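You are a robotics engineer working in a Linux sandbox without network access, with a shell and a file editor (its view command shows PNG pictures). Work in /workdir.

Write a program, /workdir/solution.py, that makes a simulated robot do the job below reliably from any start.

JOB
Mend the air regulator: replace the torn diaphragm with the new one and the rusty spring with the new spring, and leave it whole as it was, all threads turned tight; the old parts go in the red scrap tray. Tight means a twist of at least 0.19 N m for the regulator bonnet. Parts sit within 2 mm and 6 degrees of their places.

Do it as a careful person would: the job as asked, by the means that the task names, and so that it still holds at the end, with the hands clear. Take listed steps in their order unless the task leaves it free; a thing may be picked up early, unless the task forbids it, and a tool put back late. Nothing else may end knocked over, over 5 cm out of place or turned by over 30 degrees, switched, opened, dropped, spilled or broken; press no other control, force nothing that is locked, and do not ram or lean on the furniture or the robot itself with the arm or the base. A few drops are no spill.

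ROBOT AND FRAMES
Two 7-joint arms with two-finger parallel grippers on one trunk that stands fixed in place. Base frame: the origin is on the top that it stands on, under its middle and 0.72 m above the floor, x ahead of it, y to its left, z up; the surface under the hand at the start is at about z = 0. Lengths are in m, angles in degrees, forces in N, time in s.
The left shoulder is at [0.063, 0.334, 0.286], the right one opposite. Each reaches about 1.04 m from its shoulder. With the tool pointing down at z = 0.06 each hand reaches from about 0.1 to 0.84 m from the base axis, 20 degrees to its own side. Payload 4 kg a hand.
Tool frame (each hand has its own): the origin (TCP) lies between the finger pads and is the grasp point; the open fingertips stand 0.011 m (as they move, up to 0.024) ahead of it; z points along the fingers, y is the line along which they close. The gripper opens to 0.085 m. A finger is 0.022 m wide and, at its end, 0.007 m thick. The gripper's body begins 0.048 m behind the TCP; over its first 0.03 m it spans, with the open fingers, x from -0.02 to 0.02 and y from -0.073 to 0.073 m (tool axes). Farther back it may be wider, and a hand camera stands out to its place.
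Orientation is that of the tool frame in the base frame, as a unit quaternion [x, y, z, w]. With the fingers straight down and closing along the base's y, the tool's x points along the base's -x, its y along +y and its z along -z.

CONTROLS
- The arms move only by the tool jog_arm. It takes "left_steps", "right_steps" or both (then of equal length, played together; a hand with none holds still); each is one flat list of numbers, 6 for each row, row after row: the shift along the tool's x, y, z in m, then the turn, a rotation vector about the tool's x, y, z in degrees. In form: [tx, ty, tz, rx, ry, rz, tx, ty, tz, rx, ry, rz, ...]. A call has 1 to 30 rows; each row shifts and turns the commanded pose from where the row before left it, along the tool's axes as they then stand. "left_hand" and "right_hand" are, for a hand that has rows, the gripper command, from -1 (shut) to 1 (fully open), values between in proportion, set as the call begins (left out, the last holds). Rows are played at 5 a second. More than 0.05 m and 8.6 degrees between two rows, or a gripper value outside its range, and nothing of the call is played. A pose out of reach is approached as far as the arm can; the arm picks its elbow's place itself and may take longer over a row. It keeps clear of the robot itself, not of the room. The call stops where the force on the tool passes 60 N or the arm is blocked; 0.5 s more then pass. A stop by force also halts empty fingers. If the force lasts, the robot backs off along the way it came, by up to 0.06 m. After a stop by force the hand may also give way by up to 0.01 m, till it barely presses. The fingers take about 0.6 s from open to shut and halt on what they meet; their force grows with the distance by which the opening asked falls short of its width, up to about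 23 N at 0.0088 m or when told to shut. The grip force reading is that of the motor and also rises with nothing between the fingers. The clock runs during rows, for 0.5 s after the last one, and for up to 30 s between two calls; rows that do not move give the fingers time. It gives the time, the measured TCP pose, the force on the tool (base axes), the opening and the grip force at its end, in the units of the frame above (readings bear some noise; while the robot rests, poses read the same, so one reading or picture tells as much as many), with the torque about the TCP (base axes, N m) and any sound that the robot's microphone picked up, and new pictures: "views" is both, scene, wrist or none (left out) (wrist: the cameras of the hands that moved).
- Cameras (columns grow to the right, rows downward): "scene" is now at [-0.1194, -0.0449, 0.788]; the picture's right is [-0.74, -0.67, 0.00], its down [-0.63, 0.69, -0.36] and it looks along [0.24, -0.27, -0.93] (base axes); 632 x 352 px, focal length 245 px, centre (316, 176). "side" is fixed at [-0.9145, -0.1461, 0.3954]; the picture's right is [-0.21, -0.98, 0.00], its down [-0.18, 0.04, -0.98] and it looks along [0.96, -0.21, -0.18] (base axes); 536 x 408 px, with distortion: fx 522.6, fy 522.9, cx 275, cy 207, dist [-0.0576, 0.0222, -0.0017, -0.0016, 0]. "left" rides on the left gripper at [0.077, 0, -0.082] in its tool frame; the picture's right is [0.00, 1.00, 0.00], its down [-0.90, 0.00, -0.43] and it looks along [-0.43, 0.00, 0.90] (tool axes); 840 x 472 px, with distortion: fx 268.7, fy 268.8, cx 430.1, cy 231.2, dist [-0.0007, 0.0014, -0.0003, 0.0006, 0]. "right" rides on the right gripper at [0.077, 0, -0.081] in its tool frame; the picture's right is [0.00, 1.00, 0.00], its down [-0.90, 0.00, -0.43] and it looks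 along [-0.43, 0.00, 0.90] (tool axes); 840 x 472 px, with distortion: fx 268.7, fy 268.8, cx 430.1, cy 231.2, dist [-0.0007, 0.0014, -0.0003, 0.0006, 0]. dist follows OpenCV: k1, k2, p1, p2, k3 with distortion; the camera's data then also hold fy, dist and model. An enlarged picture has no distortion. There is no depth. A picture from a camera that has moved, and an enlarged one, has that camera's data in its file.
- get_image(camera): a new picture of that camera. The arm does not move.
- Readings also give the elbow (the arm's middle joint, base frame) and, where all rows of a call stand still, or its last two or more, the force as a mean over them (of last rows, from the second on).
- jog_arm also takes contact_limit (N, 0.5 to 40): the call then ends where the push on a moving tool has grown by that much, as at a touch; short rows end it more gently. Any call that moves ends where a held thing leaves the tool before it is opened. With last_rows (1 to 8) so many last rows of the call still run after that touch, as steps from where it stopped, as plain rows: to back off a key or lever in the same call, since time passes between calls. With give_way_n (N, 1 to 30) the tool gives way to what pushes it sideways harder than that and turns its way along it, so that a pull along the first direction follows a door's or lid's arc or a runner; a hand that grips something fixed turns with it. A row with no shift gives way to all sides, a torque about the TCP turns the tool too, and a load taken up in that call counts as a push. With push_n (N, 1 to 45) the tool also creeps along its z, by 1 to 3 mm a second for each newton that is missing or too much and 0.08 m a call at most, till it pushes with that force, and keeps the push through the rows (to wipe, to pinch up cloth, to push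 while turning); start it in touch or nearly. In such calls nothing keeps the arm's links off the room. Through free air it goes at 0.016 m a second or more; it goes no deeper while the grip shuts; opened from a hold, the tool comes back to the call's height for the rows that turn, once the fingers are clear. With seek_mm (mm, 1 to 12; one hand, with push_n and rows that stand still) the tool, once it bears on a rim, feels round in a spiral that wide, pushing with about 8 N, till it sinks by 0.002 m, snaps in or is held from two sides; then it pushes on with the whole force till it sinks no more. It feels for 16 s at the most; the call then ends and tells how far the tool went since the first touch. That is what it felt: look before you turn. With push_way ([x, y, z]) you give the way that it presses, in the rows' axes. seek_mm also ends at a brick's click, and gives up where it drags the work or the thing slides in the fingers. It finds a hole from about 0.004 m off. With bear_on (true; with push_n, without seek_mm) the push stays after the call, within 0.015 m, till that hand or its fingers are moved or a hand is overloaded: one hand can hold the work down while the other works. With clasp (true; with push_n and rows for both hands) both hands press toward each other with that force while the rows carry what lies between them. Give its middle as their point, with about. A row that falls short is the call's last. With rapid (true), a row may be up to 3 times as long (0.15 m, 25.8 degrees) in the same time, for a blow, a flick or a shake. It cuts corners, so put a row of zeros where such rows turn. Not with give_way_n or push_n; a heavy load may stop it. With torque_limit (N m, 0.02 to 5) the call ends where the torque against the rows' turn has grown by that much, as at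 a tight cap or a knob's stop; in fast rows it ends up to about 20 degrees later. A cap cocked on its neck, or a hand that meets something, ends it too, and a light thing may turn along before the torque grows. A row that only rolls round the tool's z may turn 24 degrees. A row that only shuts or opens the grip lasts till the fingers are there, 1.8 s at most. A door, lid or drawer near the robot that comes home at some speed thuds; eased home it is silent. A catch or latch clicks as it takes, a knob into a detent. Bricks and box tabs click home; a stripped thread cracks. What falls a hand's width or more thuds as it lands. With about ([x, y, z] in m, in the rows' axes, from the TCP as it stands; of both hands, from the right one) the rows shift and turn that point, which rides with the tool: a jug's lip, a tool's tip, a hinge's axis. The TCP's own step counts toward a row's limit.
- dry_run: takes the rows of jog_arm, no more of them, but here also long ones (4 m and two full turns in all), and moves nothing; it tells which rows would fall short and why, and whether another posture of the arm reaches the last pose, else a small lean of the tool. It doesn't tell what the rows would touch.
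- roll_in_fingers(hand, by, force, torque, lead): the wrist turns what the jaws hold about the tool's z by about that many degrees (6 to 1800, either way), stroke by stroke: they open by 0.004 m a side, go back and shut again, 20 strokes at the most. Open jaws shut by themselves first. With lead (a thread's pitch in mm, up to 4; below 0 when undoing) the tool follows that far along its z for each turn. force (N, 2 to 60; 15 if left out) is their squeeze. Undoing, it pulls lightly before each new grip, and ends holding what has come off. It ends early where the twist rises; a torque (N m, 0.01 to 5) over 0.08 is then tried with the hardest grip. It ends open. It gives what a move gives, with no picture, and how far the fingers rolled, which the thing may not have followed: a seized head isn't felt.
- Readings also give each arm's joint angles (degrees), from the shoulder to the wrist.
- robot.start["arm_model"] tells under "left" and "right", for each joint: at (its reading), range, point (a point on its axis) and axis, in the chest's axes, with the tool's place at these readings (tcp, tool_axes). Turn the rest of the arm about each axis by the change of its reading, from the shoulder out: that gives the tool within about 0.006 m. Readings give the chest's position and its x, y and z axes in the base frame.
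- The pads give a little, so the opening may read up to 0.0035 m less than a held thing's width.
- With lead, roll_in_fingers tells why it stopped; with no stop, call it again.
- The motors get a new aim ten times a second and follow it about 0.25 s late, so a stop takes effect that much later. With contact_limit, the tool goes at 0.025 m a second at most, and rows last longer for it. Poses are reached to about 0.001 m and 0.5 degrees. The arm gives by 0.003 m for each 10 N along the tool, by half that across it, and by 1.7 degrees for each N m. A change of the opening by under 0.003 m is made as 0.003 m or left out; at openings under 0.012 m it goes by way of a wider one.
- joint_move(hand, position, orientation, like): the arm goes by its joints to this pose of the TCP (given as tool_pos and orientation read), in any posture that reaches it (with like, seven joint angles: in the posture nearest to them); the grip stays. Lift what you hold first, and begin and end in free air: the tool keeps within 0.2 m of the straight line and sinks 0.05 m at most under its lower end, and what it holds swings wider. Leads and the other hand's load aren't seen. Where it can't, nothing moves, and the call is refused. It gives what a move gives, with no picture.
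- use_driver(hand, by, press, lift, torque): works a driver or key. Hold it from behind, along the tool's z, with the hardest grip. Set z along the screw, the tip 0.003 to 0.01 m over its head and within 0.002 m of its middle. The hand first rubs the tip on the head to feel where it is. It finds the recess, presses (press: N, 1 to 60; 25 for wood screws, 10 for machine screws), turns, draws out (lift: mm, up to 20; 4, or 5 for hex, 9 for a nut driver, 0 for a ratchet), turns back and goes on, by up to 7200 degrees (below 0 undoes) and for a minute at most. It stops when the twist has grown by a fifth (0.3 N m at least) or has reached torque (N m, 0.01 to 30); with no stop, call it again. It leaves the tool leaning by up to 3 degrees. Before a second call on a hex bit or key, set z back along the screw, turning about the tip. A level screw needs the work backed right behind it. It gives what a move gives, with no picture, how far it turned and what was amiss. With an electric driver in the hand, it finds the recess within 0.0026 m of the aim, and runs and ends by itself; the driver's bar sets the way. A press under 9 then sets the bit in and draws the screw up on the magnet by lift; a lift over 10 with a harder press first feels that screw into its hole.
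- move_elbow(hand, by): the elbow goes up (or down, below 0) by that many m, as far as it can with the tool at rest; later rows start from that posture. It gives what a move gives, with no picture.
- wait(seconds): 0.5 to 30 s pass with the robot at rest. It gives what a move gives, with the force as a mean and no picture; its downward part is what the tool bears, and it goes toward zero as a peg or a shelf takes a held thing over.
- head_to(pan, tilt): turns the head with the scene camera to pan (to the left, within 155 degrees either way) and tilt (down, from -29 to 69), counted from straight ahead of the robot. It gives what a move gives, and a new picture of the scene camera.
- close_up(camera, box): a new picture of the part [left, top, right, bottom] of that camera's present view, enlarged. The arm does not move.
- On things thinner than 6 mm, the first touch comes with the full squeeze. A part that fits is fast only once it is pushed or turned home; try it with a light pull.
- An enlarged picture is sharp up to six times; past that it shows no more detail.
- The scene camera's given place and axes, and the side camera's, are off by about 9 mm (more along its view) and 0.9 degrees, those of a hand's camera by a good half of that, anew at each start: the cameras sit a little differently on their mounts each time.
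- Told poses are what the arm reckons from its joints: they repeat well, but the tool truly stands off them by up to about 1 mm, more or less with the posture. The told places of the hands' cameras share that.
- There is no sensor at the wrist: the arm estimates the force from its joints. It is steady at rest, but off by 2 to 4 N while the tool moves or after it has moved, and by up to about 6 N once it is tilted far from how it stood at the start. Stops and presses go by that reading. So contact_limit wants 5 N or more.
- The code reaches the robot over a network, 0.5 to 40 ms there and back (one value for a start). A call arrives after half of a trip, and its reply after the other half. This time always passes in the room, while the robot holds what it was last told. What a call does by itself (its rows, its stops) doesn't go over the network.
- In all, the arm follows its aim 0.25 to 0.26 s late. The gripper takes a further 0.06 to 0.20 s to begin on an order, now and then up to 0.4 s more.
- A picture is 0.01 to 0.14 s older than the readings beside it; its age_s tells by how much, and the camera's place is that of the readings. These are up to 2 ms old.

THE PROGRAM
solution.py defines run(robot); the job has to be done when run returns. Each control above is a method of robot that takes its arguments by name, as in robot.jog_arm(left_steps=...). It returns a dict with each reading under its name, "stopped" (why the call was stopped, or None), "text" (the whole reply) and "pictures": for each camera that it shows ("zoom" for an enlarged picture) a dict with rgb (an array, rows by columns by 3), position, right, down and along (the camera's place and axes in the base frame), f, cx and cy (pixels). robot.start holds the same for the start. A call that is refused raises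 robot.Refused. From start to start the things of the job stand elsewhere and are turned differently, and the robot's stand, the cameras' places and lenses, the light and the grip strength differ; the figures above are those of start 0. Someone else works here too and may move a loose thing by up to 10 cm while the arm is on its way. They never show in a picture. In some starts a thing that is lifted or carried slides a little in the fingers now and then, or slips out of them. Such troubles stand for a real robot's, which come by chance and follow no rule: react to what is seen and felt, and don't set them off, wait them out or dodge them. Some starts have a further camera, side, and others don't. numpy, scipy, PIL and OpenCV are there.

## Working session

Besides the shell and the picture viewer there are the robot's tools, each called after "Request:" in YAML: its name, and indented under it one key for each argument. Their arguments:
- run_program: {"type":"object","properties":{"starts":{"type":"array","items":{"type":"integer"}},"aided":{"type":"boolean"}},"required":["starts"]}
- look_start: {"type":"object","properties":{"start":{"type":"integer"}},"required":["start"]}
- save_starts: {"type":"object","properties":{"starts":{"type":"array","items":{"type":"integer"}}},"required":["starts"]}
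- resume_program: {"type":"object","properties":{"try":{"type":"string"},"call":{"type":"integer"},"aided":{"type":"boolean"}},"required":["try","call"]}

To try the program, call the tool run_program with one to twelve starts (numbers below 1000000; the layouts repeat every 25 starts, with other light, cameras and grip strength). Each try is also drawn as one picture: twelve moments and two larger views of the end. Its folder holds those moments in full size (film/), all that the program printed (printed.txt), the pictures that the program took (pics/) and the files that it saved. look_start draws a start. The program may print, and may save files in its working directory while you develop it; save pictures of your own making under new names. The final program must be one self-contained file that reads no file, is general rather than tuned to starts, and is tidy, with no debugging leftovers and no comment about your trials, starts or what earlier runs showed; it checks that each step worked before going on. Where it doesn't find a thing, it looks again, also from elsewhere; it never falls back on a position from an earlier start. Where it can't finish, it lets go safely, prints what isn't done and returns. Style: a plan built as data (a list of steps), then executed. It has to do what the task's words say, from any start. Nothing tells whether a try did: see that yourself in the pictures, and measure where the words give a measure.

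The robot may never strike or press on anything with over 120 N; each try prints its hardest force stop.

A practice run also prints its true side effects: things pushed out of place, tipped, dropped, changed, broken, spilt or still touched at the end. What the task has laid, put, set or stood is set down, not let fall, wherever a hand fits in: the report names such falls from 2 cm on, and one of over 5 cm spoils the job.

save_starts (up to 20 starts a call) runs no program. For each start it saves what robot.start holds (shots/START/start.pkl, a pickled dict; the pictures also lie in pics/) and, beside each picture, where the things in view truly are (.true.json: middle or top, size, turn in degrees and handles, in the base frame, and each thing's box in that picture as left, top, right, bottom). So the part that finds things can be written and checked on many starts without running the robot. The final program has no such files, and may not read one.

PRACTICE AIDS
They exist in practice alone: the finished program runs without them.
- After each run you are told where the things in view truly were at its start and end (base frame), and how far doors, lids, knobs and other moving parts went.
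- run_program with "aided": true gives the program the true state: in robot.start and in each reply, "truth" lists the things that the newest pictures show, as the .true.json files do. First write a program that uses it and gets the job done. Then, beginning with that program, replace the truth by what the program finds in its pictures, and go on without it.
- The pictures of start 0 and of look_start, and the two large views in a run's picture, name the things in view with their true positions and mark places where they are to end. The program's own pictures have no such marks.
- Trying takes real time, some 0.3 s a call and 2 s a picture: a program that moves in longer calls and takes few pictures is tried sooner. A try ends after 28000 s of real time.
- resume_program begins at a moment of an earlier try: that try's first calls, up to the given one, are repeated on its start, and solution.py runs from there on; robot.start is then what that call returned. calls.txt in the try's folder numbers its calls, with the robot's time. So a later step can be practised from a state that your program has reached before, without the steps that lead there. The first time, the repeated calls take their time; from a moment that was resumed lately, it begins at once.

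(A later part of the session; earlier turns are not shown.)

Request:
run_program:
  starts: [0,3,9,17]
  aided: true

```text
start 0: the program crashed; ended at 308 s after 183 calls; force stops 0; side effects: rg diaphragm is still touched; picture: runs/019_start0/film.png
truly, at the start (base frame, m): new diaphragm middle [0.167, -0.399, 0.009], turned -72.0 degrees; new spring middle [0.194, -0.158, 0.017], turned 166.0 degrees; regulator bonnet middle [0.095, -0.209, 0.094], turned -45.0 degrees; scrap top [0.287, -0.499, 0.004], turned -28.0 degrees; regulator leaflet middle [0.347, -0.06, 0.133], turned -30.0 degrees; red scrap tray middle [0.287, -0.499, 0.015], turned -28.0 degrees
truly, at the end (base frame, m): new diaphragm middle [0.097, -0.208, 0.125], turned -22.0 degrees; new spring middle [0.194, -0.158, 0.017], turned 166.0 degrees; spring button middle [-0.062, -0.129, 0.008], turned -86.0 degrees; regulator bonnet middle [0.278, -0.287, 0.037], turned 59.0 degrees; torn diaphragm middle [0.28, -0.518, 0.013], turned -66.0 degrees; rusty spring middle [0.308, -0.463, 0.021], turned 25.0 degrees; scrap top [0.287, -0.499, 0.004], turned -28.0 degrees; regulator leaflet middle [0.347, -0.06, 0.133], turned -30.0 degrees; red scrap tray middle [0.287, -0.499, 0.015], turned -28.0 degrees
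02, 0.34] w=0.0141 g=22.7 q=[62.6, 30.9, -2.0, 123.0, -3.0, 70.6, -2.4]
  M23 new diaphragm HELD sup=0.42 ok pos=[ 0.097  -0.2058  0.1137] tilt=3.5 moved=[0.7 1.1 0.7] err=[-0.3  1.7 -0.3] truth=[0.097, -0.208, 0.123] z[0.112, 0.134] yaw-22.0 tilt4 @300 cpu=0.2
  M24 regulator's neck sup=0.18 NO pos=[ 0.0965 -0.2068  0.0554] tilt=0.0 moved=[ 0.4  0.4 -0.6] err=[ 1.5  2.2 -0.6] truth= cpu=0.1
  #179 301.0 jog_a r n2 {} p=[ 0.1028 -0.1979  0.1332] yaw=59.7 tilt=47.9 F=[-1.0, 0.9, 0.9] T=[-0.04, -0.03, 0.53] w=0.0141 g=22.6
  #180 302.7 jog_a r n6 {'contact_limit': 10} p=[ 0.103  -0.198   0.1041] yaw=59.8 tilt=48.1 F=[2.5, 1.1, 0.7] T=[-0.04, 0.31, 0.11] w=0.0141 g=23.2
  #181 303.4 jog_a r n1 {} p=[ 0.1027 -0.1979  0.1012] yaw=59.7 tilt=47.9 F=[1.8, 2.2, 0.8] T=[-0.2, 0.13, 0.29] w=0.0141 g=22.8
  #182 305.9 jog_a r n13 {'contact_limit': 5} p=[ 0.1024 -0.198   0.0959] yaw=59.6 tilt=48.5 F=[-0.8, 2.0, -0.1] T=[-0.34, 0.32, 0.27] w=0.0141 g=22.9 STOP stopped in row 10 (right hand): the force on the tool changed by as much as was asked; the commanded pose now lies on the row's line, as far along as the tool got stopped in row 10 (right hand): the force on the tool changed by as much as was asked; the commanded pose now lies on the row's line, as far along as the tool got
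Trouble while trying to fit the new diaphragm: the new diaphragm does not go home.
  #183 307.6 jog_a r n6 {} p=[ 0.103  -0.1975  0.1457] yaw=59.7 tilt=48.3 F=[1.2, 1.2, -3.6] T=[-0.36, 0.38, 0.17] w=0.0141 g=22.9
Not done: fit the new diaphragm; fit the new spring; put the spring button back; screw the bonnet on tight; take the hands away.
END new diaphragm [0.097, -0.208, 0.125] z[0.113, 0.137] yaw-22.0 tilt6 @308
END new spring [0.194, -0.158, 0.017] z[0.0, 0.034] yaw166.0 tilt0 @308
END regulator bonnet [0.278, -0.287, 0.037] z[0.0, 0.074] yaw59.0 tilt0 @308
Traceback (most recent call last):
  File "solution.py", line 1348, in run
    for n in LOG['truth']: print('END', n, _tr(n))
                                           ~~~^^^
  File "solution.py", line 1304, in _tr
    return t and f"{t.get('centre') or t.get('top')} z{t['foot_top_z']} yaw{t['yaw']} tilt{t['tilt']} @{t['t']:.0f}"
                                                       ~^^^^^^^^^^^^^^
KeyError: 'foot_top_z'

start 3: the program crashed; ended at 446 s after 262 calls; force stops 0; side effects: none; picture: runs/019_start3/film.png
truly, at the start (base frame, m): new diaphragm middle [0.094, 0.07, 0.009], turned 48.0 degrees; new spring middle [0.207, 0.083, 0.017], turned -87.0 degrees; regulator bonnet middle [0.12, 0.185, 0.094], turned -90.0 degrees; scrap top [0.177, -0.088, 0.004], turned -93.0 degrees; regulator leaflet middle [0.482, 0.164, 0.133], turned -85.0 degrees; red scrap tray middle [0.177, -0.088, 0.015], turned -93.0 degrees
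truly, at the end (base frame, m): new diaphragm middle [0.12, 0.185, 0.072], turned 18.0 degrees; new spring middle [0.12, 0.185, 0.084], turned -98.0 degrees; regulator bonnet middle [0.12, 0.185, 0.094], turned 32.0 degrees; torn diaphragm middle [0.156, -0.086, 0.013], turned -60.0 degrees; rusty spring middle [0.216, -0.088, 0.021], turned -41.0 degrees; scrap top [0.177, -0.088, 0.004], turned -93.0 degrees
=-0.1 F=[0.9, 7.1, -0.3] T=[0.26, 0.09, 0.17] w=0.0344 g=24.1
  #254 432.1 jog_a r n1 {'right_hand': 0.042} p=[0.1181 0.1871 0.1155] yaw=-55.7 tilt=-0.1 F=[0.6, 0.4, -0.8] T=[0.2, 0.14, 0.15] w=0.0445 g=0.1
  #255 435.2 jog_a r n13 {} p=[0.1182 0.1818 0.1161] yaw=40.3 tilt=-0.4 F=[0.6, 0.3, 1.7] T=[0.09, 0.19, 0.11] w=0.0445 g=0.1
  #256 436.1 jog_a r n1 {'right_hand': -1.0} p=[0.1168 0.1826 0.1161] yaw=40.3 tilt=-0.4 F=[-1.9, 2.3, 0.9] T=[0.09, 0.02, 0.08] w=0.0339 g=23.7
  #257 437.6 jog_a r n13 {'torque_limit': 0.3} p=[0.1159 0.1834 0.1159] yaw=16.8 tilt=-0.4 F=[0.4, 1.8, -0.7] T=[0.13, 0.14, -0.28] w=0.0336 g=23.6 STOP stopped in row 4 (right hand): the torque grew by the amount asked; the commanded pose is now the measured one stopped in row 4 (right hand): the torque grew by the amount asked; the commanded pose is now the measured one
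  #258 438.5 jog_a r n1 {'right_hand': 0.042} p=[0.1159 0.1833 0.1158] yaw=17.2 tilt=-0.4 F=[1.0, 0.7, -0.5] T=[0.16, 0.2, 0.04] w=0.0445 g=0.0
  #259 439.6 jog_a r n3 {} p=[0.1163 0.183  0.1159] yaw=40.3 tilt=-0.5 F=[-0.3, 1.8, 0.8] T=[-0.1, 0.21, 0.14] w=0.0445 g=0.0
  #260 440.3 jog_a r n1 {'right_hand': 0.042} p=[0.1162 0.1829 0.1158] yaw=40.1 tilt=-0.5 F=[-0.3, 2.0, 0.8] T=[-0.12, 0.2, 0.11] w=0.0445 g=0.1
  #261 442.2 jog_a r n7 {} p=[0.1158 0.1825 0.1843] yaw=40.1 tilt=-0.5 F=[-0.1, 1.3, -0.4] T=[0.09, 0.18, -0.24] w=0.0445 g=0.0
Done: screw the bonnet on tight.
  #262 445.6 joint r n1 {} p=[ 0.5092 -0.2591  0.3356] yaw=-58.9 tilt=-20.4 F=[-2.4, 0.6, 0.5] T=[0.15, -0.11, 0.03] w=0.0445 g=0.1 q=[23.6, 16.3, 1.7, 85.4, 20.3, 75.9, -85.6]
Done: take the hands away.
END new diaphragm [0.12, 0.185, 0.072] z[0.063, 0.081] yaw18.0 tilt0 @446
END new spring [0.12, 0.185, 0.084] z[0.067, 0.101] yaw-98.0 tilt0 @446
END regulator bonnet [0.12, 0.185, 0.094] z[0.057, 0.131] yaw32.0 tilt0 @446
Traceback (most recent call last):
  File "solution.py", line 1348, in run
    for n in LOG['truth']: print('END', n, _tr(n))
                                           ~~~^^^
  File "solution.py", line 1304, in _tr
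    return t and f"{t.get('centre') or t.get('top')} z{t['foot_top_z']} yaw{t['yaw']} tilt{t['tilt']} @{t['t']:.0f}"
                                                       ~^^^^^^^^^^^^^^
KeyError: 'foot_top_z'

start 9: the program crashed; ended at 219 s after 110 calls; force stops 0; side effects: rg bonnet is still touched; picture: runs/019_start9/film.png
truly, at the start (base frame, m): new diaphragm middle [0.225, -0.124, 0.009], turned 138.0 degrees; new spring middle [0.047, -0.088, 0.017], turned -168.0 degrees; regulator bonnet middle [0.08, -0.185, 0.094], turned 90.0 degrees; scrap top [0.113, 0.14, 0.004], turned 104.0 degrees
truly, at the end (base frame, m): new diaphragm middle [0.225, -0.124, 0.009], turned 138.0 degrees; new spring middle [0.047, -0.088, 0.017], turned -168.0 degrees; spring button middle [0.08, -0.184, 0.103], turned 88.0 degrees; regulator bonnet middle [0.201, -0.364, 0.037], turned 67.0 degrees; torn diaphragm middle [0.08, -0.185, 0.072], turned 90.0 degrees; scrap top [0.113, 0.14, 0.004], turned 104.0 degrees
1.0, 61.0, -3.8, 69.3, 28.0]
  #105 212.7 joint l n1 {} p=[ 0.202  -0.3602  0.1181] yaw=-120.1 tilt=-1.4 F=[-1.4, 1.4, -2.1] T=[0.02, -0.39, 0.07] w=0.0349 g=44.8 q=[77.9, 66.3, -0.2, 28.7, -0.4, 83.9, 42.1]
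  M10 regulator bonnet HELD sup=0.24 ok pos=[ 0.2001 -0.3631  0.0657] tilt=0.5 moved=[-0.2  0.6 -1.4] err=[-1.2 -0.1  3.7] truth=[0.201, -0.363, 0.099] z[0.062, 0.136] yaw67.0 tilt0 @213 cpu=0.1
  #107 213.8 jog_a l n2 {} p=[ 0.203  -0.3605  0.1064] yaw=-120.1 tilt=-1.5 F=[-1.6, 1.2, -0.3] T=[-0.23, -0.12, 0.16] w=0.0349 g=45.1
  #108 216.4 jog_a l n10 {'contact_limit': 10} p=[ 0.203  -0.3608  0.0581] yaw=-120.1 tilt=-1.5 F=[-1.8, 1.7, -0.6] T=[-0.26, -0.28, 0.16] w=0.0349 g=45.3
  #109 217.1 jog_a l n1 {} p=[ 0.2029 -0.3611  0.0564] yaw=-120.1 tilt=-1.5 F=[-2.1, 0.9, 2.3] T=[0.16, -0.43, 0.06] w=0.0349 g=44.7
  #110 218.8 jog_a l n7 {'contact_limit': 5} p=[ 0.2028 -0.361   0.0564] yaw=-120.1 tilt=-1.5 F=[-1.6, 0.5, 1.1] T=[0.17, -0.41, 0.1] w=0.0349 g=44.8 STOP stopped in row 6 (left hand): the force on the tool changed by as much as was asked; the commanded pose now lies on the row's line, as far along as the tool got stopped in row 6 (left hand): the force on the tool changed by as much as was asked; the commanded pose now lies on the row's line, as far along as the tool got
Trouble while trying to lay the bonnet aside: something is in the way under the regulator bonnet.
Not done: lay the bonnet aside; lay the spring button aside; scrap the rusty spring; scrap the torn diaphragm; fit the new diaphragm; fit the new spring; put the spring button back; screw the bonnet on tight; take the hands away.
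END new diaphragm [0.225, -0.124, 0.009] z[0.0, 0.018] yaw138.0 tilt0 @219
END new spring [0.047, -0.088, 0.017] z[0.0, 0.034] yaw-168.0 tilt0 @219
END regulator bonnet [0.201, -0.364, 0.037] z[0.0, 0.074] yaw67.0 tilt0 @219
Traceback (most recent call last):
  File "solution.py", line 1348, in run
    for n in LOG['truth']: print('END', n, _tr(n))
                                           ~~~^^^
  File "solution.py", line 1304, in _tr
    return t and f"{t.get('centre') or t.get('top')} z{t['foot_top_z']} yaw{t['yaw']} tilt{t['tilt']} @{t['t']:.0f}"
                                                       ~^^^^^^^^^^^^^^
KeyError: 'foot_top_z'

start 17: the program crashed; ended at 307 s after 187 calls; force stops 0; side effects: rg diaphragm is still touched; picture: runs/019_start17/film.png
truly, at the start (base frame, m): new diaphragm middle [0.163, -0.209, 0.009], turned -40.0 degrees; new spring middle [0.003, -0.259, 0.017], turned 97.0 degrees; regulator bonnet middle [0.025, -0.138, 0.094], turned -45.0 degrees; scrap top [0.225, -0.369, 0.004], turned -60.0 degrees; regulator leaflet middle [0.221, 0.061, 0.133], turned -33.0 degrees; red scrap tray middle [0.225, -0.369, 0.015], turned -60.0 degrees
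truly, at the end (base frame, m): new diaphragm middle [0.024, -0.139, 0.126], turned -50.0 degrees; new spring middle [0.003, -0.259, 0.017], turned 97.0 degrees; spring button middle [0.383, -0.218, 0.008], turned -57.0 degrees; regulator bonnet middle [-0.157, 0.102, 0.037], turned -11.0 degrees; torn diaphragm middle [0.207, -0.38, 0.013], turned -84.0 degrees; rusty spring middle [0.262, -0.351, 0.021], turned -65.0 degrees; scrap top [0.225, -0.369, 0.004], turned -60.0 degrees; regulator leaflet middle [0.221, 0.061, 0.133], turned -33.0 degrees; red scrap tray middle [0.225, -0.369, 0.015], turned -60.0 degrees
=0.014 g=30.7 q=[70.2, 21.2, -3.6, 127.6, -17.6, 59.1, -21.1]
  M24 new diaphragm HELD sup=0.38 ok pos=[ 0.0256 -0.1392  0.1121] tilt=2.1 moved=[-0.7 -1.  -0.3] err=[ 2.8  0.  -0.4] truth=[0.023, -0.139, 0.122] z[0.111, 0.132] yaw-50.0 tilt4 @299 cpu=0.1
  M25 regulator's neck sup=0.22 ok pos=[ 0.0262 -0.139   0.0545] tilt=0.0 moved=[-0.2 -0.4 -0.6] err=[ 1.2 -1.  -1.5] truth= cpu=0.1
  #183 300.4 jog_a r n1 {} p=[ 0.0291 -0.1346  0.1356] yaw=39.9 tilt=28.8 F=[-0.3, 0.5, -0.2] T=[-0.15, -0.15, -0.16] w=0.014 g=30.4
  #184 302.1 jog_a r n6 {'contact_limit': 10} p=[ 0.029  -0.1344  0.1064] yaw=39.9 tilt=28.9 F=[-0.9, 1.2, -0.1] T=[-0.24, -0.02, -0.12] w=0.014 g=30.4
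  #185 302.8 jog_a r n1 {} p=[ 0.029  -0.1343  0.1035] yaw=39.9 tilt=28.9 F=[-1.5, 1.2, -0.3] T=[-0.25, -0.22, -0.16] w=0.014 g=30.3
  #186 304.9 jog_a r n13 {'contact_limit': 5} p=[ 0.0296 -0.1338  0.0988] yaw=40.0 tilt=28.8 F=[-1.4, 1.3, 0.2] T=[-0.27, -0.27, 0.08] w=0.014 g=30.6 STOP stopped in row 8 (right hand): the force on the tool changed by as much as was asked; the commanded pose now lies on the row's line, as far along as the tool got stopped in row 8 (right hand): the force on the tool changed by as much as was asked; the commanded pose now lies on the row's line, as far along as the tool got
Trouble while trying to fit the new diaphragm: the new diaphragm does not go home.
  #187 306.6 jog_a r n6 {} p=[ 0.0293 -0.1341  0.1492] yaw=40.0 tilt=28.8 F=[-1.1, 0.9, -1.9] T=[-0.33, -0.15, -0.01] w=0.014 g=30.8
Not done: fit the new diaphragm; fit the new spring; put the spring button back; screw the bonnet on tight; take the hands away.
END new diaphragm [0.024, -0.139, 0.126] z[0.115, 0.137] yaw-50.0 tilt3 @307
END new spring [0.003, -0.259, 0.017] z[0.0, 0.034] yaw97.0 tilt0 @307
END regulator bonnet [-0.157, 0.102, 0.037] z[0.0, 0.074] yaw-11.0 tilt0 @307
Traceback (most recent call last):
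  File "solution.py", line 1348, in run
    for n in LOG['truth']: print('END', n, _tr(n))
                                           ~~~^^^
  File "solution.py", line 1304, in _tr
    return t and f"{t.get('centre') or t.get('top')} z{t['foot_top_z']} yaw{t['yaw']} tilt{t['tilt']} @{t['t']:.0f}"
                                                       ~^^^^^^^^^^^^^^
KeyError: 'foot_top_z'
```

```bash
cd /workdir && ls && wc -l src/*.py dev/*.py && cat src/00_head.py src/10_kin.py
```

```text
build.sh
data
dev
pics
runs
shots
solution.py
src
start0
    33 src/00_head.py
   254 src/10_kin.py
   130 src/20_parts.py
   189 src/30_sight.py
    66 src/40_survey.py
   251 src/50_arm.py
   371 src/60_job.py
    20 dev/common.py
    16 dev/e1.py
    26 dev/e10.py
    18 dev/e2.py
    27 dev/e3.py
    24 dev/e4.py
    23 dev/e5.py
    31 dev/e6.py
    38 dev/e7.py
    12 dev/e8.py
    19 dev/e9.py
    37 dev/fake.py
     8 dev/grid.py
    34 dev/kin.py
    55 dev/lib0.py
    31 dev/lib1.py
    55 dev/logger.py
    11 dev/mont.py
    26 dev/t_diag.py
    35 dev/t_fing.py
    38 dev/t_fing2.py
    27 dev/t_fing3.py
    20 dev/t_model.py
    36 dev/t_parts.py
    26 dev/t_plan.py
    18 dev/t_survey.py
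     8 dev/truth.py
    20 dev/views.py
    49 dev/vis0.py
  2082 total
"""Mend the air regulator: swap its torn diaphragm and rusty spring for the new ones.

The head camera maps the bench. Each hand camera is calibrated on its own fingers and then measures
parts and seats by their outlines. Every move is first rehearsed on a ball model of the robot.
Lengths are in metres, angles in degrees unless they are rotation vectors.
"""
from dataclasses import dataclass
from functools import cached_property
from typing import Callable, NamedTuple

import cv2
import numpy as np
from scipy.sparse.csgraph import dijkstra
from scipy.spatial import ConvexHull
from scipy.spatial.distance import cdist
from scipy.spatial.transform import Rotation

FULL_OPENING = 0.085
TRAY_SIZE = (0.13, 0.17, 0.03)
TRAY_FLOOR = 0.004
LEAFLET_SIZE = (0.42, 0.153, 0.263)
BOARD_SIZE = (0.17, 0.11, 0.012)
THREAD_PITCH = 0.0015
STROKE = 96
APPROACH_GAP = 0.01
SWING_SPEED = 19.0
BARRED = 1000.0


class Trouble(Exception):
    """A step went wrong; it may be tried again after a fresh look."""


# --------------------------------------------------------------------------- geometry

UP = np.array([0.0, 0.0, 1.0])


def vec(x, y, z=0.0):
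    return np.stack(np.broadcast_arrays(x, y, z), -1).astype(float)


def at_height(point, z):
    return vec(point[..., 0], point[..., 1], z)


def norm(v):
    return np.linalg.norm(v, axis=-1)


def unit(v):
    return v / (norm(v)[..., None] + 1e-12)


def grid(*axes):
    return np.stack(np.meshgrid(*axes, indexing="ij"), -1).reshape(-1, len(axes))


def wrap(degrees):
    return (degrees + 180.0) % 360.0 - 180.0


def turn(rotvec):
    """Rotation matrices of rotation vectors (radians), for any leading shape."""
    return Rotation.from_rotvec(rotvec.reshape(-1, 3)).as_matrix().reshape(rotvec.shape + (3,))


def about_y(degrees):
    return turn(vec(0, np.radians(degrees), 0))


def about_z(degrees):
    return turn(vec(0, 0, np.radians(degrees)))


def apply(rot, points):
    return points @ rot.T if rot.ndim == 2 else (rot @ points[..., None])[..., 0]


def nearest_turn(rot, axis):
    """The rotation nearest to rot whose z lies along an axis."""
    hinge = np.cross(rot[:, 2], axis)
    return turn(unit(hinge) * np.arctan2(norm(hinge), rot[:, 2] @ axis)) @ rot


class Pose(NamedTuple):
    pos: np.ndarray
    rot: np.ndarray = np.eye(3)

    def outer(self, points):
        return self.pos + apply(self.rot, points)

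    def inner(self, points):
        return apply(self.rot.swapaxes(-1, -2), points - self.pos)

    def then(self, other):
        return Pose(self.outer(other.pos), self.rot @ other.rot)

    def inverse(self):
        return Pose(self.inner(np.zeros(3)), self.rot.swapaxes(-1, -2))

    def raised(self, height):
        return Pose(self.pos + UP * height, self.rot)

    def spun(self, degrees):
        """Turned about its own z."""
        return self.then(Pose(np.zeros(np.shape(degrees) + (3,)), about_z(degrees)))

    def at(self, index):
        return Pose(self.pos[index], self.rot[index])

    def changed(self, change):
        """Shifted and turned along its own axes by six numbers."""
        return self.then(Pose(change[..., :3], turn(change[..., 3:])))


def tool_frame(yaw, tilt):
    """Fingers down, camera side towards the bearing yaw, wrist leaning to that side by tilt."""
    return about_z(yaw) @ about_y(tilt) @ np.diag([1.0, -1.0, -1.0])


def yaw_of(pose):
    """The yaw of a tool frame."""
    return np.degrees(np.arctan2(pose.rot[0, 1], -pose.rot[1, 1]))


def outside(*excess):
    """Distance to a solid from the excesses along its perpendicular directions."""
    excess = np.stack(excess)
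    return np.sqrt((np.maximum(excess, 0) ** 2).sum(0)) + np.minimum(excess.max(0), 0)


def box_distance(p, length, width, height):
    return outside(abs(p[..., 0]) - length / 2, abs(p[..., 1]) - width / 2, p[..., 2] - height)


def depth_inside(hull, points):
    """How far points lie within a convex polygon on the bench's level."""
    return -(points[..., :2] @ hull.equations[:, :2].T + hull.equations[:, 2]).max(-1)


def circle(radius, z, count):
    angles = np.linspace(0, 2 * np.pi, count, endpoint=False).reshape((-1,) + (1,) * np.ndim(radius))
    return vec(radius * np.cos(angles), radius * np.sin(angles), z)


def rectangle(length, width, z, grow=0.0):
    """Points along the sides of a level rectangle about the origin."""
    corners = vec(np.array([-1, 1, 1, -1]) * (length / 2 + grow), np.array([-1, -1, 1, 1]) * (width / 2 + grow), z)
    return np.linspace(corners, np.roll(corners, 1, 0), 12, endpoint=False).reshape(-1, 3)


def behind_solid(eye, points, distance, step=0.001):
    """Which points have a solid, given by its distance function, on their line of sight."""
    steps = np.minimum(np.arange(1, 100) * step, norm(eye - points)[:, None])
    return (distance(points[:, None] + unit(eye - points)[:, None] * steps[..., None]) < 0).any(1)


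def balls_along(start, end, count, radius):
    return np.column_stack([np.linspace(start, end, count), np.full(count, radius)])


def behind_balls(eye, points, balls):
    """Which points have one of the balls [x, y, z, radius] on their line of sight."""
    rays, centres = points - eye, balls[:, :3] - eye
    along = np.clip(unit(rays) @ centres.T, 0, norm(rays)[:, None])
    nearest = norm(centres) ** 2 - 2 * along * (unit(rays) @ centres.T) + along ** 2
    return ((nearest < balls[:, 3] ** 2) & (norm(centres) > balls[:, 3] + 0.01)).any(1)


# --------------------------------------------------------------------------- the robot's body

MAST = np.vstack([balls_along(vec(0, 0, 0.02), vec(0, 0, 0.04), 2, 0.049),
                  balls_along(vec(-0.062, 0, 0.095), vec(0, 0, 0.07), 2, 0.036),
                  balls_along(vec(-0.04, -0.015, 0.098), vec(0.067, -0.015, 0.098), 9, 0.014),
                  balls_along(vec(-0.04, 0.015, 0.098), vec(0.067, 0.015, 0.098), 9, 0.014),
                  balls_along(vec(0, 0, 0.11), vec(-0.15, 0, 0.7), 28, 0.021),
                  balls_along(vec(-0.16, 0, 0.79), vec(-0.11, 0, 0.79), 2, 0.07)])
FINGER_BALLS = 12


def tip_reach(opening):
    """How far the fingertips stand ahead of the TCP at this opening."""
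    return np.sqrt(0.057 ** 2 - (opening / 2 - 0.0058) ** 2) - 0.0329


def finger_distance(p, opening):
    back, out = tip_reach(opening) - p[..., 2], abs(p[..., 1]) - opening / 2
    return outside(abs(p[..., 0]) - 0.012, -out - 0.0005, out - np.interp(back, (0.004, 0.03), (0.008, 0.03)), -back - 0.0005)


def hand_balls(opening):
    """Balls [x, y, z, radius] in the tool frame that cover the hand; the fingers come last."""
    y, tip = opening / 2, tip_reach(opening)
    body = [(0, -0.022, -0.07, 0.026), (0, 0.022, -0.07, 0.026), (0, 0, -0.12, 0.042),
            (0.085, 0, -0.098, 0.022), (0.056, 0, -0.116, 0.012), (-0.042, 0, -0.097, 0.021),
            (-0.042, 0, -0.115, 0.021)] + [(0.056, side, -0.148, 0.023) for side in (-0.03, 0, 0.03)]
    links = [balls_along(vec(0, s * (y + 0.024), tip - 0.044), vec(0, s * 0.056, -0.073), 4, 0.016) for s in (-1, 1)]
    fingers = grid((-0.005, 0.005), (-y - 0.006, y + 0.006), tip - np.array([0.006, 0.018, 0.03]), [0.0075])
    return np.vstack([body, *links, fingers])


class Chain:
    """Kinematics of one arm; any number of postures go at once."""

    def __init__(self, start, hand):
        model = start["arm_model"][hand]
        chest = Pose(np.array(start["chest position"]), np.array(start["chest axes"]).T)
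        self.rest = np.array(model["at"], float)
        self.limits = np.array(model["range"], float)
        self.points = chest.outer(np.array(model["point"]))
        self.axes = unit(apply(chest.rot, np.array(model["axis"])))
        self.tool = Pose(chest.outer(np.array(model["tcp"])),
                         Rotation.from_matrix(chest.rot @ np.array(model["tool_axes"]).T).as_matrix())
        self.shoulder = at_height(self.points[0], self.points[1, 2])
        self.sense = np.sign(self.axes[0, 2])
        shoulder, elbow, wrist = self.points[[1, 3, 5]]
        self.bones = norm(elbow - shoulder), norm(wrist - elbow), norm(self.tool.pos - wrist)
        foot = at_height(self.shoulder, 0.025)
        hinges = [balls_along(self.points[i] - self.axes[i] * half, self.points[i] + self.axes[i] * half, 2, radius)
                  for i, half, radius in ((1, 0.016, 0.052), (3, 0.022, 0.052), (5, 0.018, 0.042))]
        links = {0: [balls_along(foot, foot + UP * 0.21, 7, 0.049), balls_along(foot - vec(0.028, 0), foot + vec(-0.028, 0, 0.035), 2, 0.047)],
                 1: [hinges[0]],
                 2: [balls_along(shoulder, elbow, 10, 0.052)[1:-1], hinges[1]],
                 4: [balls_along(elbow, wrist, 8, 0.048)[1:-1], hinges[2]],
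                 6: [balls_along(wrist, self.tool.pos, 9, 0.04)[1:5]]}
        self.body = np.vstack([balls for link in links.values() for balls in link])
        self.link = np.concatenate([np.full(len(balls), i) for i, link in links.items() for balls in link])

    def _links(self, q):
        rot, shift = [np.broadcast_to(np.eye(3), q.shape[:-1] + (3, 3))], [np.zeros(q.shape[:-1] + (3,))]
        turns = turn(np.radians(q - self.rest)[..., None] * self.axes)
        for i, point in enumerate(self.points):
            shift.append(shift[-1] + apply(rot[-1], point - turns[..., i, :, :] @ point))
            rot.append(rot[-1] @ turns[..., i, :, :])
        return np.stack(shift, -2), np.stack(rot, -3)

    def pose(self, q):
        shifts, rots = self._links(q)
        return Pose(shifts[..., 7, :], rots[..., 7, :, :]).then(self.tool)

    def step(self, q, goal, free=np.ones(7)):
        """The postures after the least change of the free joints towards tool poses, and the errors before."""
        shifts, rots = self._links(q)
        here = Pose(shifts[:, 7], rots[:, 7]).then(self.tool)
        axes = apply(rots[:, :7], self.axes)
        levers = here.pos[:, None] - apply(rots[:, :7], self.points) - shifts[:, :7]
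        jac = np.concatenate([np.cross(axes, levers), axes], -1) * free[:, None]
        error = np.hstack([goal.pos - here.pos, Rotation.from_matrix(goal.rot @ here.rot.swapaxes(1, 2)).as_rotvec()])
        pull = np.linalg.solve(jac.swapaxes(1, 2) @ jac + 1e-5 * np.eye(6), error[..., None])
        return q + np.clip(np.degrees(jac @ pull)[..., 0], -30, 30), norm(error)

    def posture(self, goal):
        """Elbow-up joint angles for tool poses, and which of the poses are truly reached."""
        upper, fore, hand = self.bones
        to_wrist = goal.pos - goal.rot[:, :, 2] * hand - self.shoulder
        bearing = np.degrees(np.arctan2(to_wrist[:, 1], to_wrist[:, 0]))
        span = np.clip(norm(to_wrist), 0.2, upper + fore - 0.002)
        elbow = np.degrees(np.arccos((span ** 2 - upper ** 2 - fore ** 2) / (2 * upper * fore)))
        shoulder = np.degrees(np.arctan2(norm(to_wrist[:, :2]), to_wrist[:, 2])
                              - np.arccos((span ** 2 + upper ** 2 - fore ** 2) / (2 * span * upper)))
        bend = (about_z(bearing) @ about_y(shoulder + elbow)).swapaxes(1, 2) @ goal.rot @ about_z(180)
        roll = np.degrees(np.arctan2(bend[:, 1, 2], bend[:, 0, 2]))
        pitch = np.degrees(np.arccos(np.clip(bend[:, 2, 2], -1, 1)))
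        twist = np.degrees(np.arctan2(bend[:, 2, 1], -bend[:, 2, 0]))
        flip = abs(roll) > 90
        q = np.column_stack([self.sense * bearing, shoulder, 0 * bearing, elbow, -self.sense * (roll + 180 * flip),
                             np.where(flip, -pitch, pitch), -self.sense * (twist + 180 * flip)])
        for _ in range(4):
            q, error = self.step(q, goal, np.array([1.0, 1, 0, 1, 1, 1, 1]))
        return wrap(q), error < 1e-3

    def spare_angle(self, q):
        """Degrees left before a joint nears its limit or the elbow straightens."""
        spare = np.minimum(q - self.limits[:, 0], self.limits[:, 1] - q) - [10, 5, 10, 2, 10, 5, 12]
        return np.minimum(spare.min(-1), q[..., 3] - 14)

    def balls(self, q, in_tool):
        """The arm's balls from its foot outward, followed by those given in the tool frame."""
        shifts, rots = self._links(q)
        link = np.r_[self.link, np.full(len(in_tool), 7)]
        at_rest = np.vstack([self.body[:, :3], self.tool.outer(in_tool[:, :3])])
        centres = apply(rots[..., link, :, :], at_rest) + shifts[..., link, :]
        radii = np.broadcast_to(np.r_[self.body[:, 3], in_tool[:, 3]][:, None], centres.shape[:-1] + (1,))
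        return np.concatenate([centres, radii], -1)
```

```bash
cd /workdir && cat src/20_parts.py src/30_sight.py
```

```text
# --------------------------------------------------------------------------- the things

@dataclass(frozen=True, eq=False)
class Shape:
    """A turned part. Its frame has the origin in the middle of its foot and z along its axis."""
    profile: tuple      # corners (radius, height) from the foot up
    width: float        # between the fingers when held
    tip: float          # the fingers reach down to this height on it
    pinch: float        # the middle of the pads crosses its axis at this height
    seat: float         # height of its foot in the regulator
    entry: float        # this far above its seat it can first touch something
    hover: float = 0.05
    spins = (0.0,)

    @cached_property
    def radius(self):
        return max(r for r, _ in self.profile)

    @cached_property
    def height(self):
        return self.profile[-1][1]

    def grasp(self, tilt):
        """The tool's pose in the part's frame when it holds the part at a tilt."""
        rot = tool_frame(0, tilt)
        past_axis = (self.pinch - self.tip - 0.011 * abs(rot[2, 0])) / -rot[2, 2]
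        return Pose(UP * self.pinch + rot[:, 2] * (past_axis - tip_reach(self.width)), rot)

    def distance(self, p):
        """Below zero within the profile."""
        radii, heights = np.transpose(self.profile)
        return norm(p[..., :2]) - np.interp(p[..., 2], heights, radii, 0, 0) + 0.0002

    def bounds(self, slack):
        return circle(np.full(2, self.radius + slack), np.array([-slack, self.height + slack]), 12).reshape(-1, 3)

    def edges(self, eye):
        """Points and directions of the rims and flanks that are seen from the eye."""
        radii, heights = np.transpose(self.profile)
        rims = circle(radii, heights, 48)
        points, tangents = [rims.reshape(-1, 3)], [unit(np.cross(UP, rims)).reshape(-1, 3)]
        for (radius, low), (above, high) in zip(self.profile, self.profile[1:]):
            if radius == above < norm(eye[:2]):
                flanks = np.arctan2(eye[1], eye[0]) + np.arccos(radius / norm(eye[:2])) * np.array([[-1], [1]])
                points.append(vec(radius * np.cos(flanks), radius * np.sin(flanks),
                                  np.arange(low + 0.001, high, 0.002)).reshape(-1, 3))
                tangents.append(UP + 0 * points[-1])
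        points, tangents = np.vstack(points), np.vstack(tangents)
        seen = ~behind_solid(eye, points, self.distance)
        return points[seen], tangents[seen]


class Coil(Shape):
    """A spring of seven turns of wire."""
    spins = tuple(range(0, 360, 45))

    def edges(self, eye):
        wire, turns = 0.0015, np.linspace(0, 7, 253)
        angles, radius = 2 * np.pi * turns, self.radius - wire
        middle = vec(radius * np.cos(angles), radius * np.sin(angles),
                     np.interp(turns, (0, 1, 6, 7), (wire, 3 * wire, self.height - 3 * wire, self.height - wire)))
        tangents = unit(np.gradient(middle, axis=0))
        aside = unit(np.cross(tangents, middle - eye)) * wire
        points, tangents = np.vstack([middle + aside, middle - aside]), np.vstack([tangents, tangents])
        seen = ~behind_balls(eye, points, np.column_stack([middle, np.full(len(middle), 0.93 * wire)]))
        return points[seen], tangents[seen]


@dataclass(frozen=True, eq=False)
class Part:
    name: str
    shape: Shape
    margin = 0.002

    def distance(self, p):
        return outside(norm(p[..., :2]) - self.shape.radius, p[..., 2] - self.shape.height, -p[..., 2])


@dataclass(frozen=True, eq=False)
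class Fixture:
    """A larger thing that stays where it is: its solid, the room to leave it, and the outline it is known by."""
    name: str
    distance: Callable
    margin: float
    outline: Callable


def tray_distance(p):
    length, width, _ = TRAY_SIZE
    return outside(box_distance(p, *TRAY_SIZE), np.minimum(length / 2 - abs(p[..., 0]), width / 2 - abs(p[..., 1])) - 0.005)


def regulator_distance(p):
    """The board, the block, its fittings, and the gauge, which lies towards y."""
    boxes = ((0, BOARD_SIZE), (-0.006, (0.056, 0.056, 0.056)), (-0.006, (0.142, 0.024, 0.047)), (0.03, (0.042, 0.05, 0.054)))
    return np.min([box_distance(p - vec(0, y), *size) for y, size in boxes], axis=0)


def leaflet_distance(p):
    length, depth, height = LEAFLET_SIZE
    face = (p[..., 2] * depth - (p[..., 1] + depth / 2) * height) / np.hypot(depth, height)
    return outside(abs(p[..., 0]) - length / 2, np.maximum(face, outside(p[..., 1] - depth / 2 - 0.042, p[..., 2] - height)))


def leaflet_outline(grow):
    length, depth, height = LEAFLET_SIZE
    return apply(turn(vec(np.arctan2(height, depth), 0)), rectangle(length, np.hypot(depth, height), 0, grow)) + UP * height / 2


TRAY = Fixture("red scrap tray", tray_distance, 0.002, lambda grow: rectangle(*TRAY_SIZE, grow))
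REGULATOR = Fixture("regulator", regulator_distance, 0.002, lambda grow: rectangle(*BOARD_SIZE, grow))
LEAFLET = Fixture("leaflet", leaflet_distance, 0.015, leaflet_outline)


DIAPHRAGM = Shape(((0.022, 0), (0.022, 0.002), (0.013, 0.003), (0.013, 0.004), (0.007, 0.004), (0.007, 0.017), (0.006, 0.018)),
                  width=0.014, tip=0.0065, pinch=0.022, seat=0.063, entry=0.005)
SPRING = Coil(((0.011, 0.001), (0.011, 0.034)), width=0.0216, tip=0.014, pinch=0.03, seat=0.067, entry=0.015)

NECK = Part("regulator's neck", Shape(((0.0253, 0), (0.0245, 0.011), (0.023, 0.011)), 0, 0, 0, seat=0.056, entry=0))
TORN_DIAPHRAGM = Part("torn diaphragm", DIAPHRAGM)
NEW_DIAPHRAGM = Part("new diaphragm", DIAPHRAGM)
RUSTY_SPRING = Part("rusty spring", SPRING)
NEW_SPRING = Part("new spring", SPRING)
BUTTON = Part("spring button", Shape(((0.0072, 0), (0.0072, 0.006), (0.011, 0.006), (0.011, 0.0145), (0.0095, 0.016)),
                                     width=0.0221, tip=0.007, pinch=0.018, seat=0.095, entry=0.007))
BONNET = Part("regulator bonnet", Shape(((0.0287, 0), (0.0287, 0.014), (0.0172, 0.027), (0.0172, 0.055), (0.0155, 0.058), (0.004, 0.062),
                                         (0.004, 0.073), (0.003, 0.074)),
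                                        width=0.0343, tip=0.033, pinch=0.05, seat=0.057, entry=0.012, hover=0.068))


# --------------------------------------------------------------------------- pictures

def sample(image, pixels):
    """The image's values at pixel places of any leading shape."""
    flat = pixels.reshape(-1, 2).astype(np.float32)
    rows = np.resize(flat, (len(flat) // 1024 + 1, 1024, 2))
    values = cv2.remap(image, rows, None, cv2.INTER_LINEAR, borderMode=cv2.BORDER_CONSTANT)
    return values.reshape(-1, *image.shape[2:])[:len(flat)].reshape(pixels.shape[:-1] + image.shape[2:])


class View:
    """What a camera at a pose takes in."""

    def __init__(self, data, camera):
        self.camera, self.focal = camera, data["f"]
        self.centre, self.size = np.array([data["cx"], data["cy"]]), np.array(data["rgb"].shape[1::-1])

    def project(self, points):
        p = (points - self.camera.pos) @ self.camera.rot
        return p[..., :2] / np.maximum(p[..., 2:], 1e-3) * self.focal + self.centre

    def lift(self, pixels, height=0.0):
        """Where the rays of pixels meet a level."""
        rays = vec(*np.moveaxis((pixels - self.centre) / self.focal, -1, 0), 1) @ self.camera.rot.T
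        return self.camera.pos + rays * (height - self.camera.pos[2]) / np.minimum(rays[..., 2:], -0.05)

    def shows(self, points, border=4):
        pixels = self.project(points)
        return ((pixels > border) & (pixels < self.size - border)).all(-1)

    def scale(self, points):
        """Pixels per metre at the points."""
        return self.focal / np.maximum(self.camera.inner(points)[..., 2], 1e-3)

    def box_around(self, points):
        pixels = self.project(points)
        low, high = pixels.min(0), pixels.max(0)
        size = self.size * np.clip(((high - low) / self.size).max(), 1 / 6, 1)
        corner = np.clip((low + high - size) / 2, 0, self.size - size)
        return [int(v) for v in (*corner, *(corner + size))]

    def area_of(self, corners):
        mask = np.zeros(self.size[::-1], np.uint8)
        pixels = np.clip(self.project(corners), -1e4, 1e4).astype(np.int32)
        return cv2.fillConvexPoly(mask, cv2.convexHull(pixels), 1) > 0

    def covered_by(self, balls, slack):
        mask = np.zeros(self.size[::-1], np.uint8)
        for ball in balls[self.camera.inner(balls[:, :3])[:, 2] > balls[:, 3] + 0.03]:
            cv2.circle(mask, self.project(ball[:3]).astype(int).tolist(), int((ball[3] + slack) * self.scale(ball[:3])), 1, -1)
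        return mask > 0


def told_pose(data):
    return Pose(np.array(data["position"]), np.column_stack([data["right"], data["down"], data["along"]]))


class Picture(View):
    """A picture, with its camera's told pose corrected by how the camera truly sits on its mount."""

    def __init__(self, data, mount):
        super().__init__(data, told_pose(data).then(mount))
        self.rgb = data["rgb"].astype(np.float32)
        self.blurred = {}

    @cached_property
    def levels(self):
        return np.log(cv2.GaussianBlur(self.rgb, (0, 0), 1.0) + 8)

    @cached_property
    def blueness(self):
        return self.levels[..., 2] - self.levels[..., 0]

    @cached_property
    def redness(self):
        return 2 * self.levels[..., 0] - 2 * self.levels[..., 1] + np.minimum(self.levels[..., 2] - self.levels[..., 1], 0)

    @cached_property
    def brightness(self):
        return cv2.GaussianBlur(self.rgb.mean(2), (0, 0), 10) + 12

    def across(self, points, tangents):
        """Pixel places of line elements and the directions across them."""
        pixels = self.project(points)
        return pixels, unit(self.project(points + 1e-4 * tangents) - pixels)[..., ::-1] * [1, -1]

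    def contrast(self, pixels, across, blur):
        """From 0 to 1, how strongly the colour steps across the pixels."""
        if blur not in self.blurred:
            self.blurred[blur] = cv2.GaussianBlur(self.rgb, (0, 0), blur)
        step = sample(self.blurred[blur], pixels + across * blur) - sample(self.blurred[blur], pixels - across * blur)
        step = norm(step) / (sample(self.brightness, pixels) + 1)
        return step / (step + 0.4) * ((pixels > 2 * blur) & (pixels < self.size - 2 * blur)).all(-1)

    @cached_property
    def ground(self):
        """Where each pixel's ray meets the bench's level."""
        return self.lift(np.indices(self.size).T)

    @cached_property
    def foreign(self):
        """From 0 to 1, how unlike the blue bench each pixel is."""
        usual = np.percentile(self.blueness[norm(self.ground) < 0.6], 80)
        return np.clip((usual - self.blueness - 0.17) / 0.15, 0, 1)


def evolve(score, guesses, stages, keep=30, count=400):
    """The best guess and its score, after breeding the guesses through stages from coarse to fine."""
    random = np.random.default_rng(0)
    for stage in stages:
        marks = score(guesses, stage)
        order = np.argsort(-marks)[:keep]
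        best = guesses[order]
        a, b, c = best[random.integers(keep, size=(3, count))]
        guesses = np.vstack([best, a + (b - c) * random.uniform(0.2, 1.0, (count, 1))])
    return best[0], marks[order[0]]


def placed(picture, edges, pose, changes):
    """The edges in the picture, for each of the changes of their pose."""
    pos, rot = pose.changed(changes)
    return picture.across(pos[:, None] + edges[0] @ rot.swapaxes(1, 2), edges[1] @ rot.swapaxes(1, 2))


def search_edges(picture, edges, pose, spread):
    """The change of the pose, within about the spread, that lays the edges roughly on the picture's."""
    scale = picture.scale(pose.pos)
    few = [e[::len(e) // 100 + 1] for e in edges]

    def score(changes, blur):
        contrast = picture.contrast(*placed(picture, few, pose, changes), max(blur * scale, 0.8))
        return contrast.mean(1) - 0.002 * ((changes / spread) ** 2).sum(1)

    guesses = np.random.default_rng(0).normal(size=(3000, 6)) * spread
    return evolve(score, guesses, [0.0015] * 3 + [0.0008] * 4 + [0.0004] * 5)[0]


def polish_edges(picture, edges, pose, spread, change):
    """The change that lays the edges exactly on the picture's, and how well the picture bears them out."""
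    scale = picture.scale(pose.pos)
    nudges = np.vstack([np.zeros(6), np.eye(6) * 1e-5])
    for reach in (0.0009, 0.0007, 0.0005, 0.0004, 0.0003, 0.00025):
        pixels, across = placed(picture, edges, pose, change + nudges)
        offsets = np.linspace(-1, 1, 21) * max(reach * scale, 1.5)
        contrast = picture.contrast(pixels[0, :, None] + across[0, :, None] * offsets[:, None], across[0, :, None], 1.0)
        best = (contrast * (1 - 0.2 * (offsets / offsets[-1]) ** 2)).argmax(1)
        error, strength = offsets[best], contrast.max(1)
        weight = strength * (abs(best - 10) < 10) / (1 + (2.5 * error / offsets[-1]) ** 2) * 30 / len(error) / (1e-4 * scale) ** 2
        jac = ((pixels[1:] - pixels[0]) * across[0]).sum(-1) / 1e-5
        change = change + np.linalg.solve(jac * weight @ jac.T + np.diag(spread ** -2), jac * weight @ error - change / spread ** 2)
    beside = picture.contrast(pixels[0, :, None] + across[0, :, None] * offsets[[0, -1], None] * 3, across[0, :, None], 1.0)
    return change, (contrast[:, 7:14].max(1) - beside.min(1)).mean()


def finger_edges(opening):
    """The edges of both pads as the hand's camera sees them, in the tool frame."""
    lines = np.array([[(11, 1.55, -36.5), (11, 1.55, -7)], [(11, 6.6, -36.5), (11, 6.6, -7)],
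                      [(11, 2.2, -37.45), (11, 6, -37.45)], [(10, 0.8, -2), (10, 5.6, -2)],
                      [(-11, 0, -36.5), (-11, 0, -7)], [(-11, 0.3, -37.45), (-11, 1.8, -37.45)],
                      [(-4, 0, 0), (4, 0, 0)]]) / 1000 + vec(0, opening / 2, tip_reach(opening))
    starts, ends = np.vstack([lines, lines * [1, -1, 1]]).swapaxes(0, 1)
    return np.linspace(starts, ends, 12, axis=1).reshape(-1, 3), np.repeat(unit(ends - starts), 12, axis=0)


def spread_of(shift, tilt=(0, 0), spin=0):
    return np.r_[shift, np.radians([*tilt, spin])] + 1e-7


def measure(picture, shape, pose, spread, hidden):
    """The pose of a shape near a guess, and how well the picture bears it out."""
    def in_view(at, spin):
        points, tangents = (apply(about_z(spin), e) for e in shape.edges(at.spun(spin).inner(picture.camera.pos)))
        seen = picture.shows(at.outer(points)) & ~hidden(at.outer(points))
        return points[seen], tangents[seen]

    spread = np.r_[spread[:5], 2 / len(shape.spins) if len(shape.spins) > 1 else 1e-7]
    fits = [(np.zeros(6), 0.0)]
    for spin in shape.spins:
        edges = in_view(pose, spin)
        if len(edges[0]) >= 20:
            rough = search_edges(picture, edges, pose, spread)
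            edges = in_view(pose.changed(rough * [1, 1, 1, 1, 1, 0]), spin)
            if len(edges[0]) >= 20:
                fits.append(polish_edges(picture, edges, pose, spread, rough))
    change, support = max(fits, key=lambda fit: fit[1])
    found = pose.changed(change)
    return Pose(found.pos, nearest_turn(pose.rot, found.rot[:, 2])), support
```

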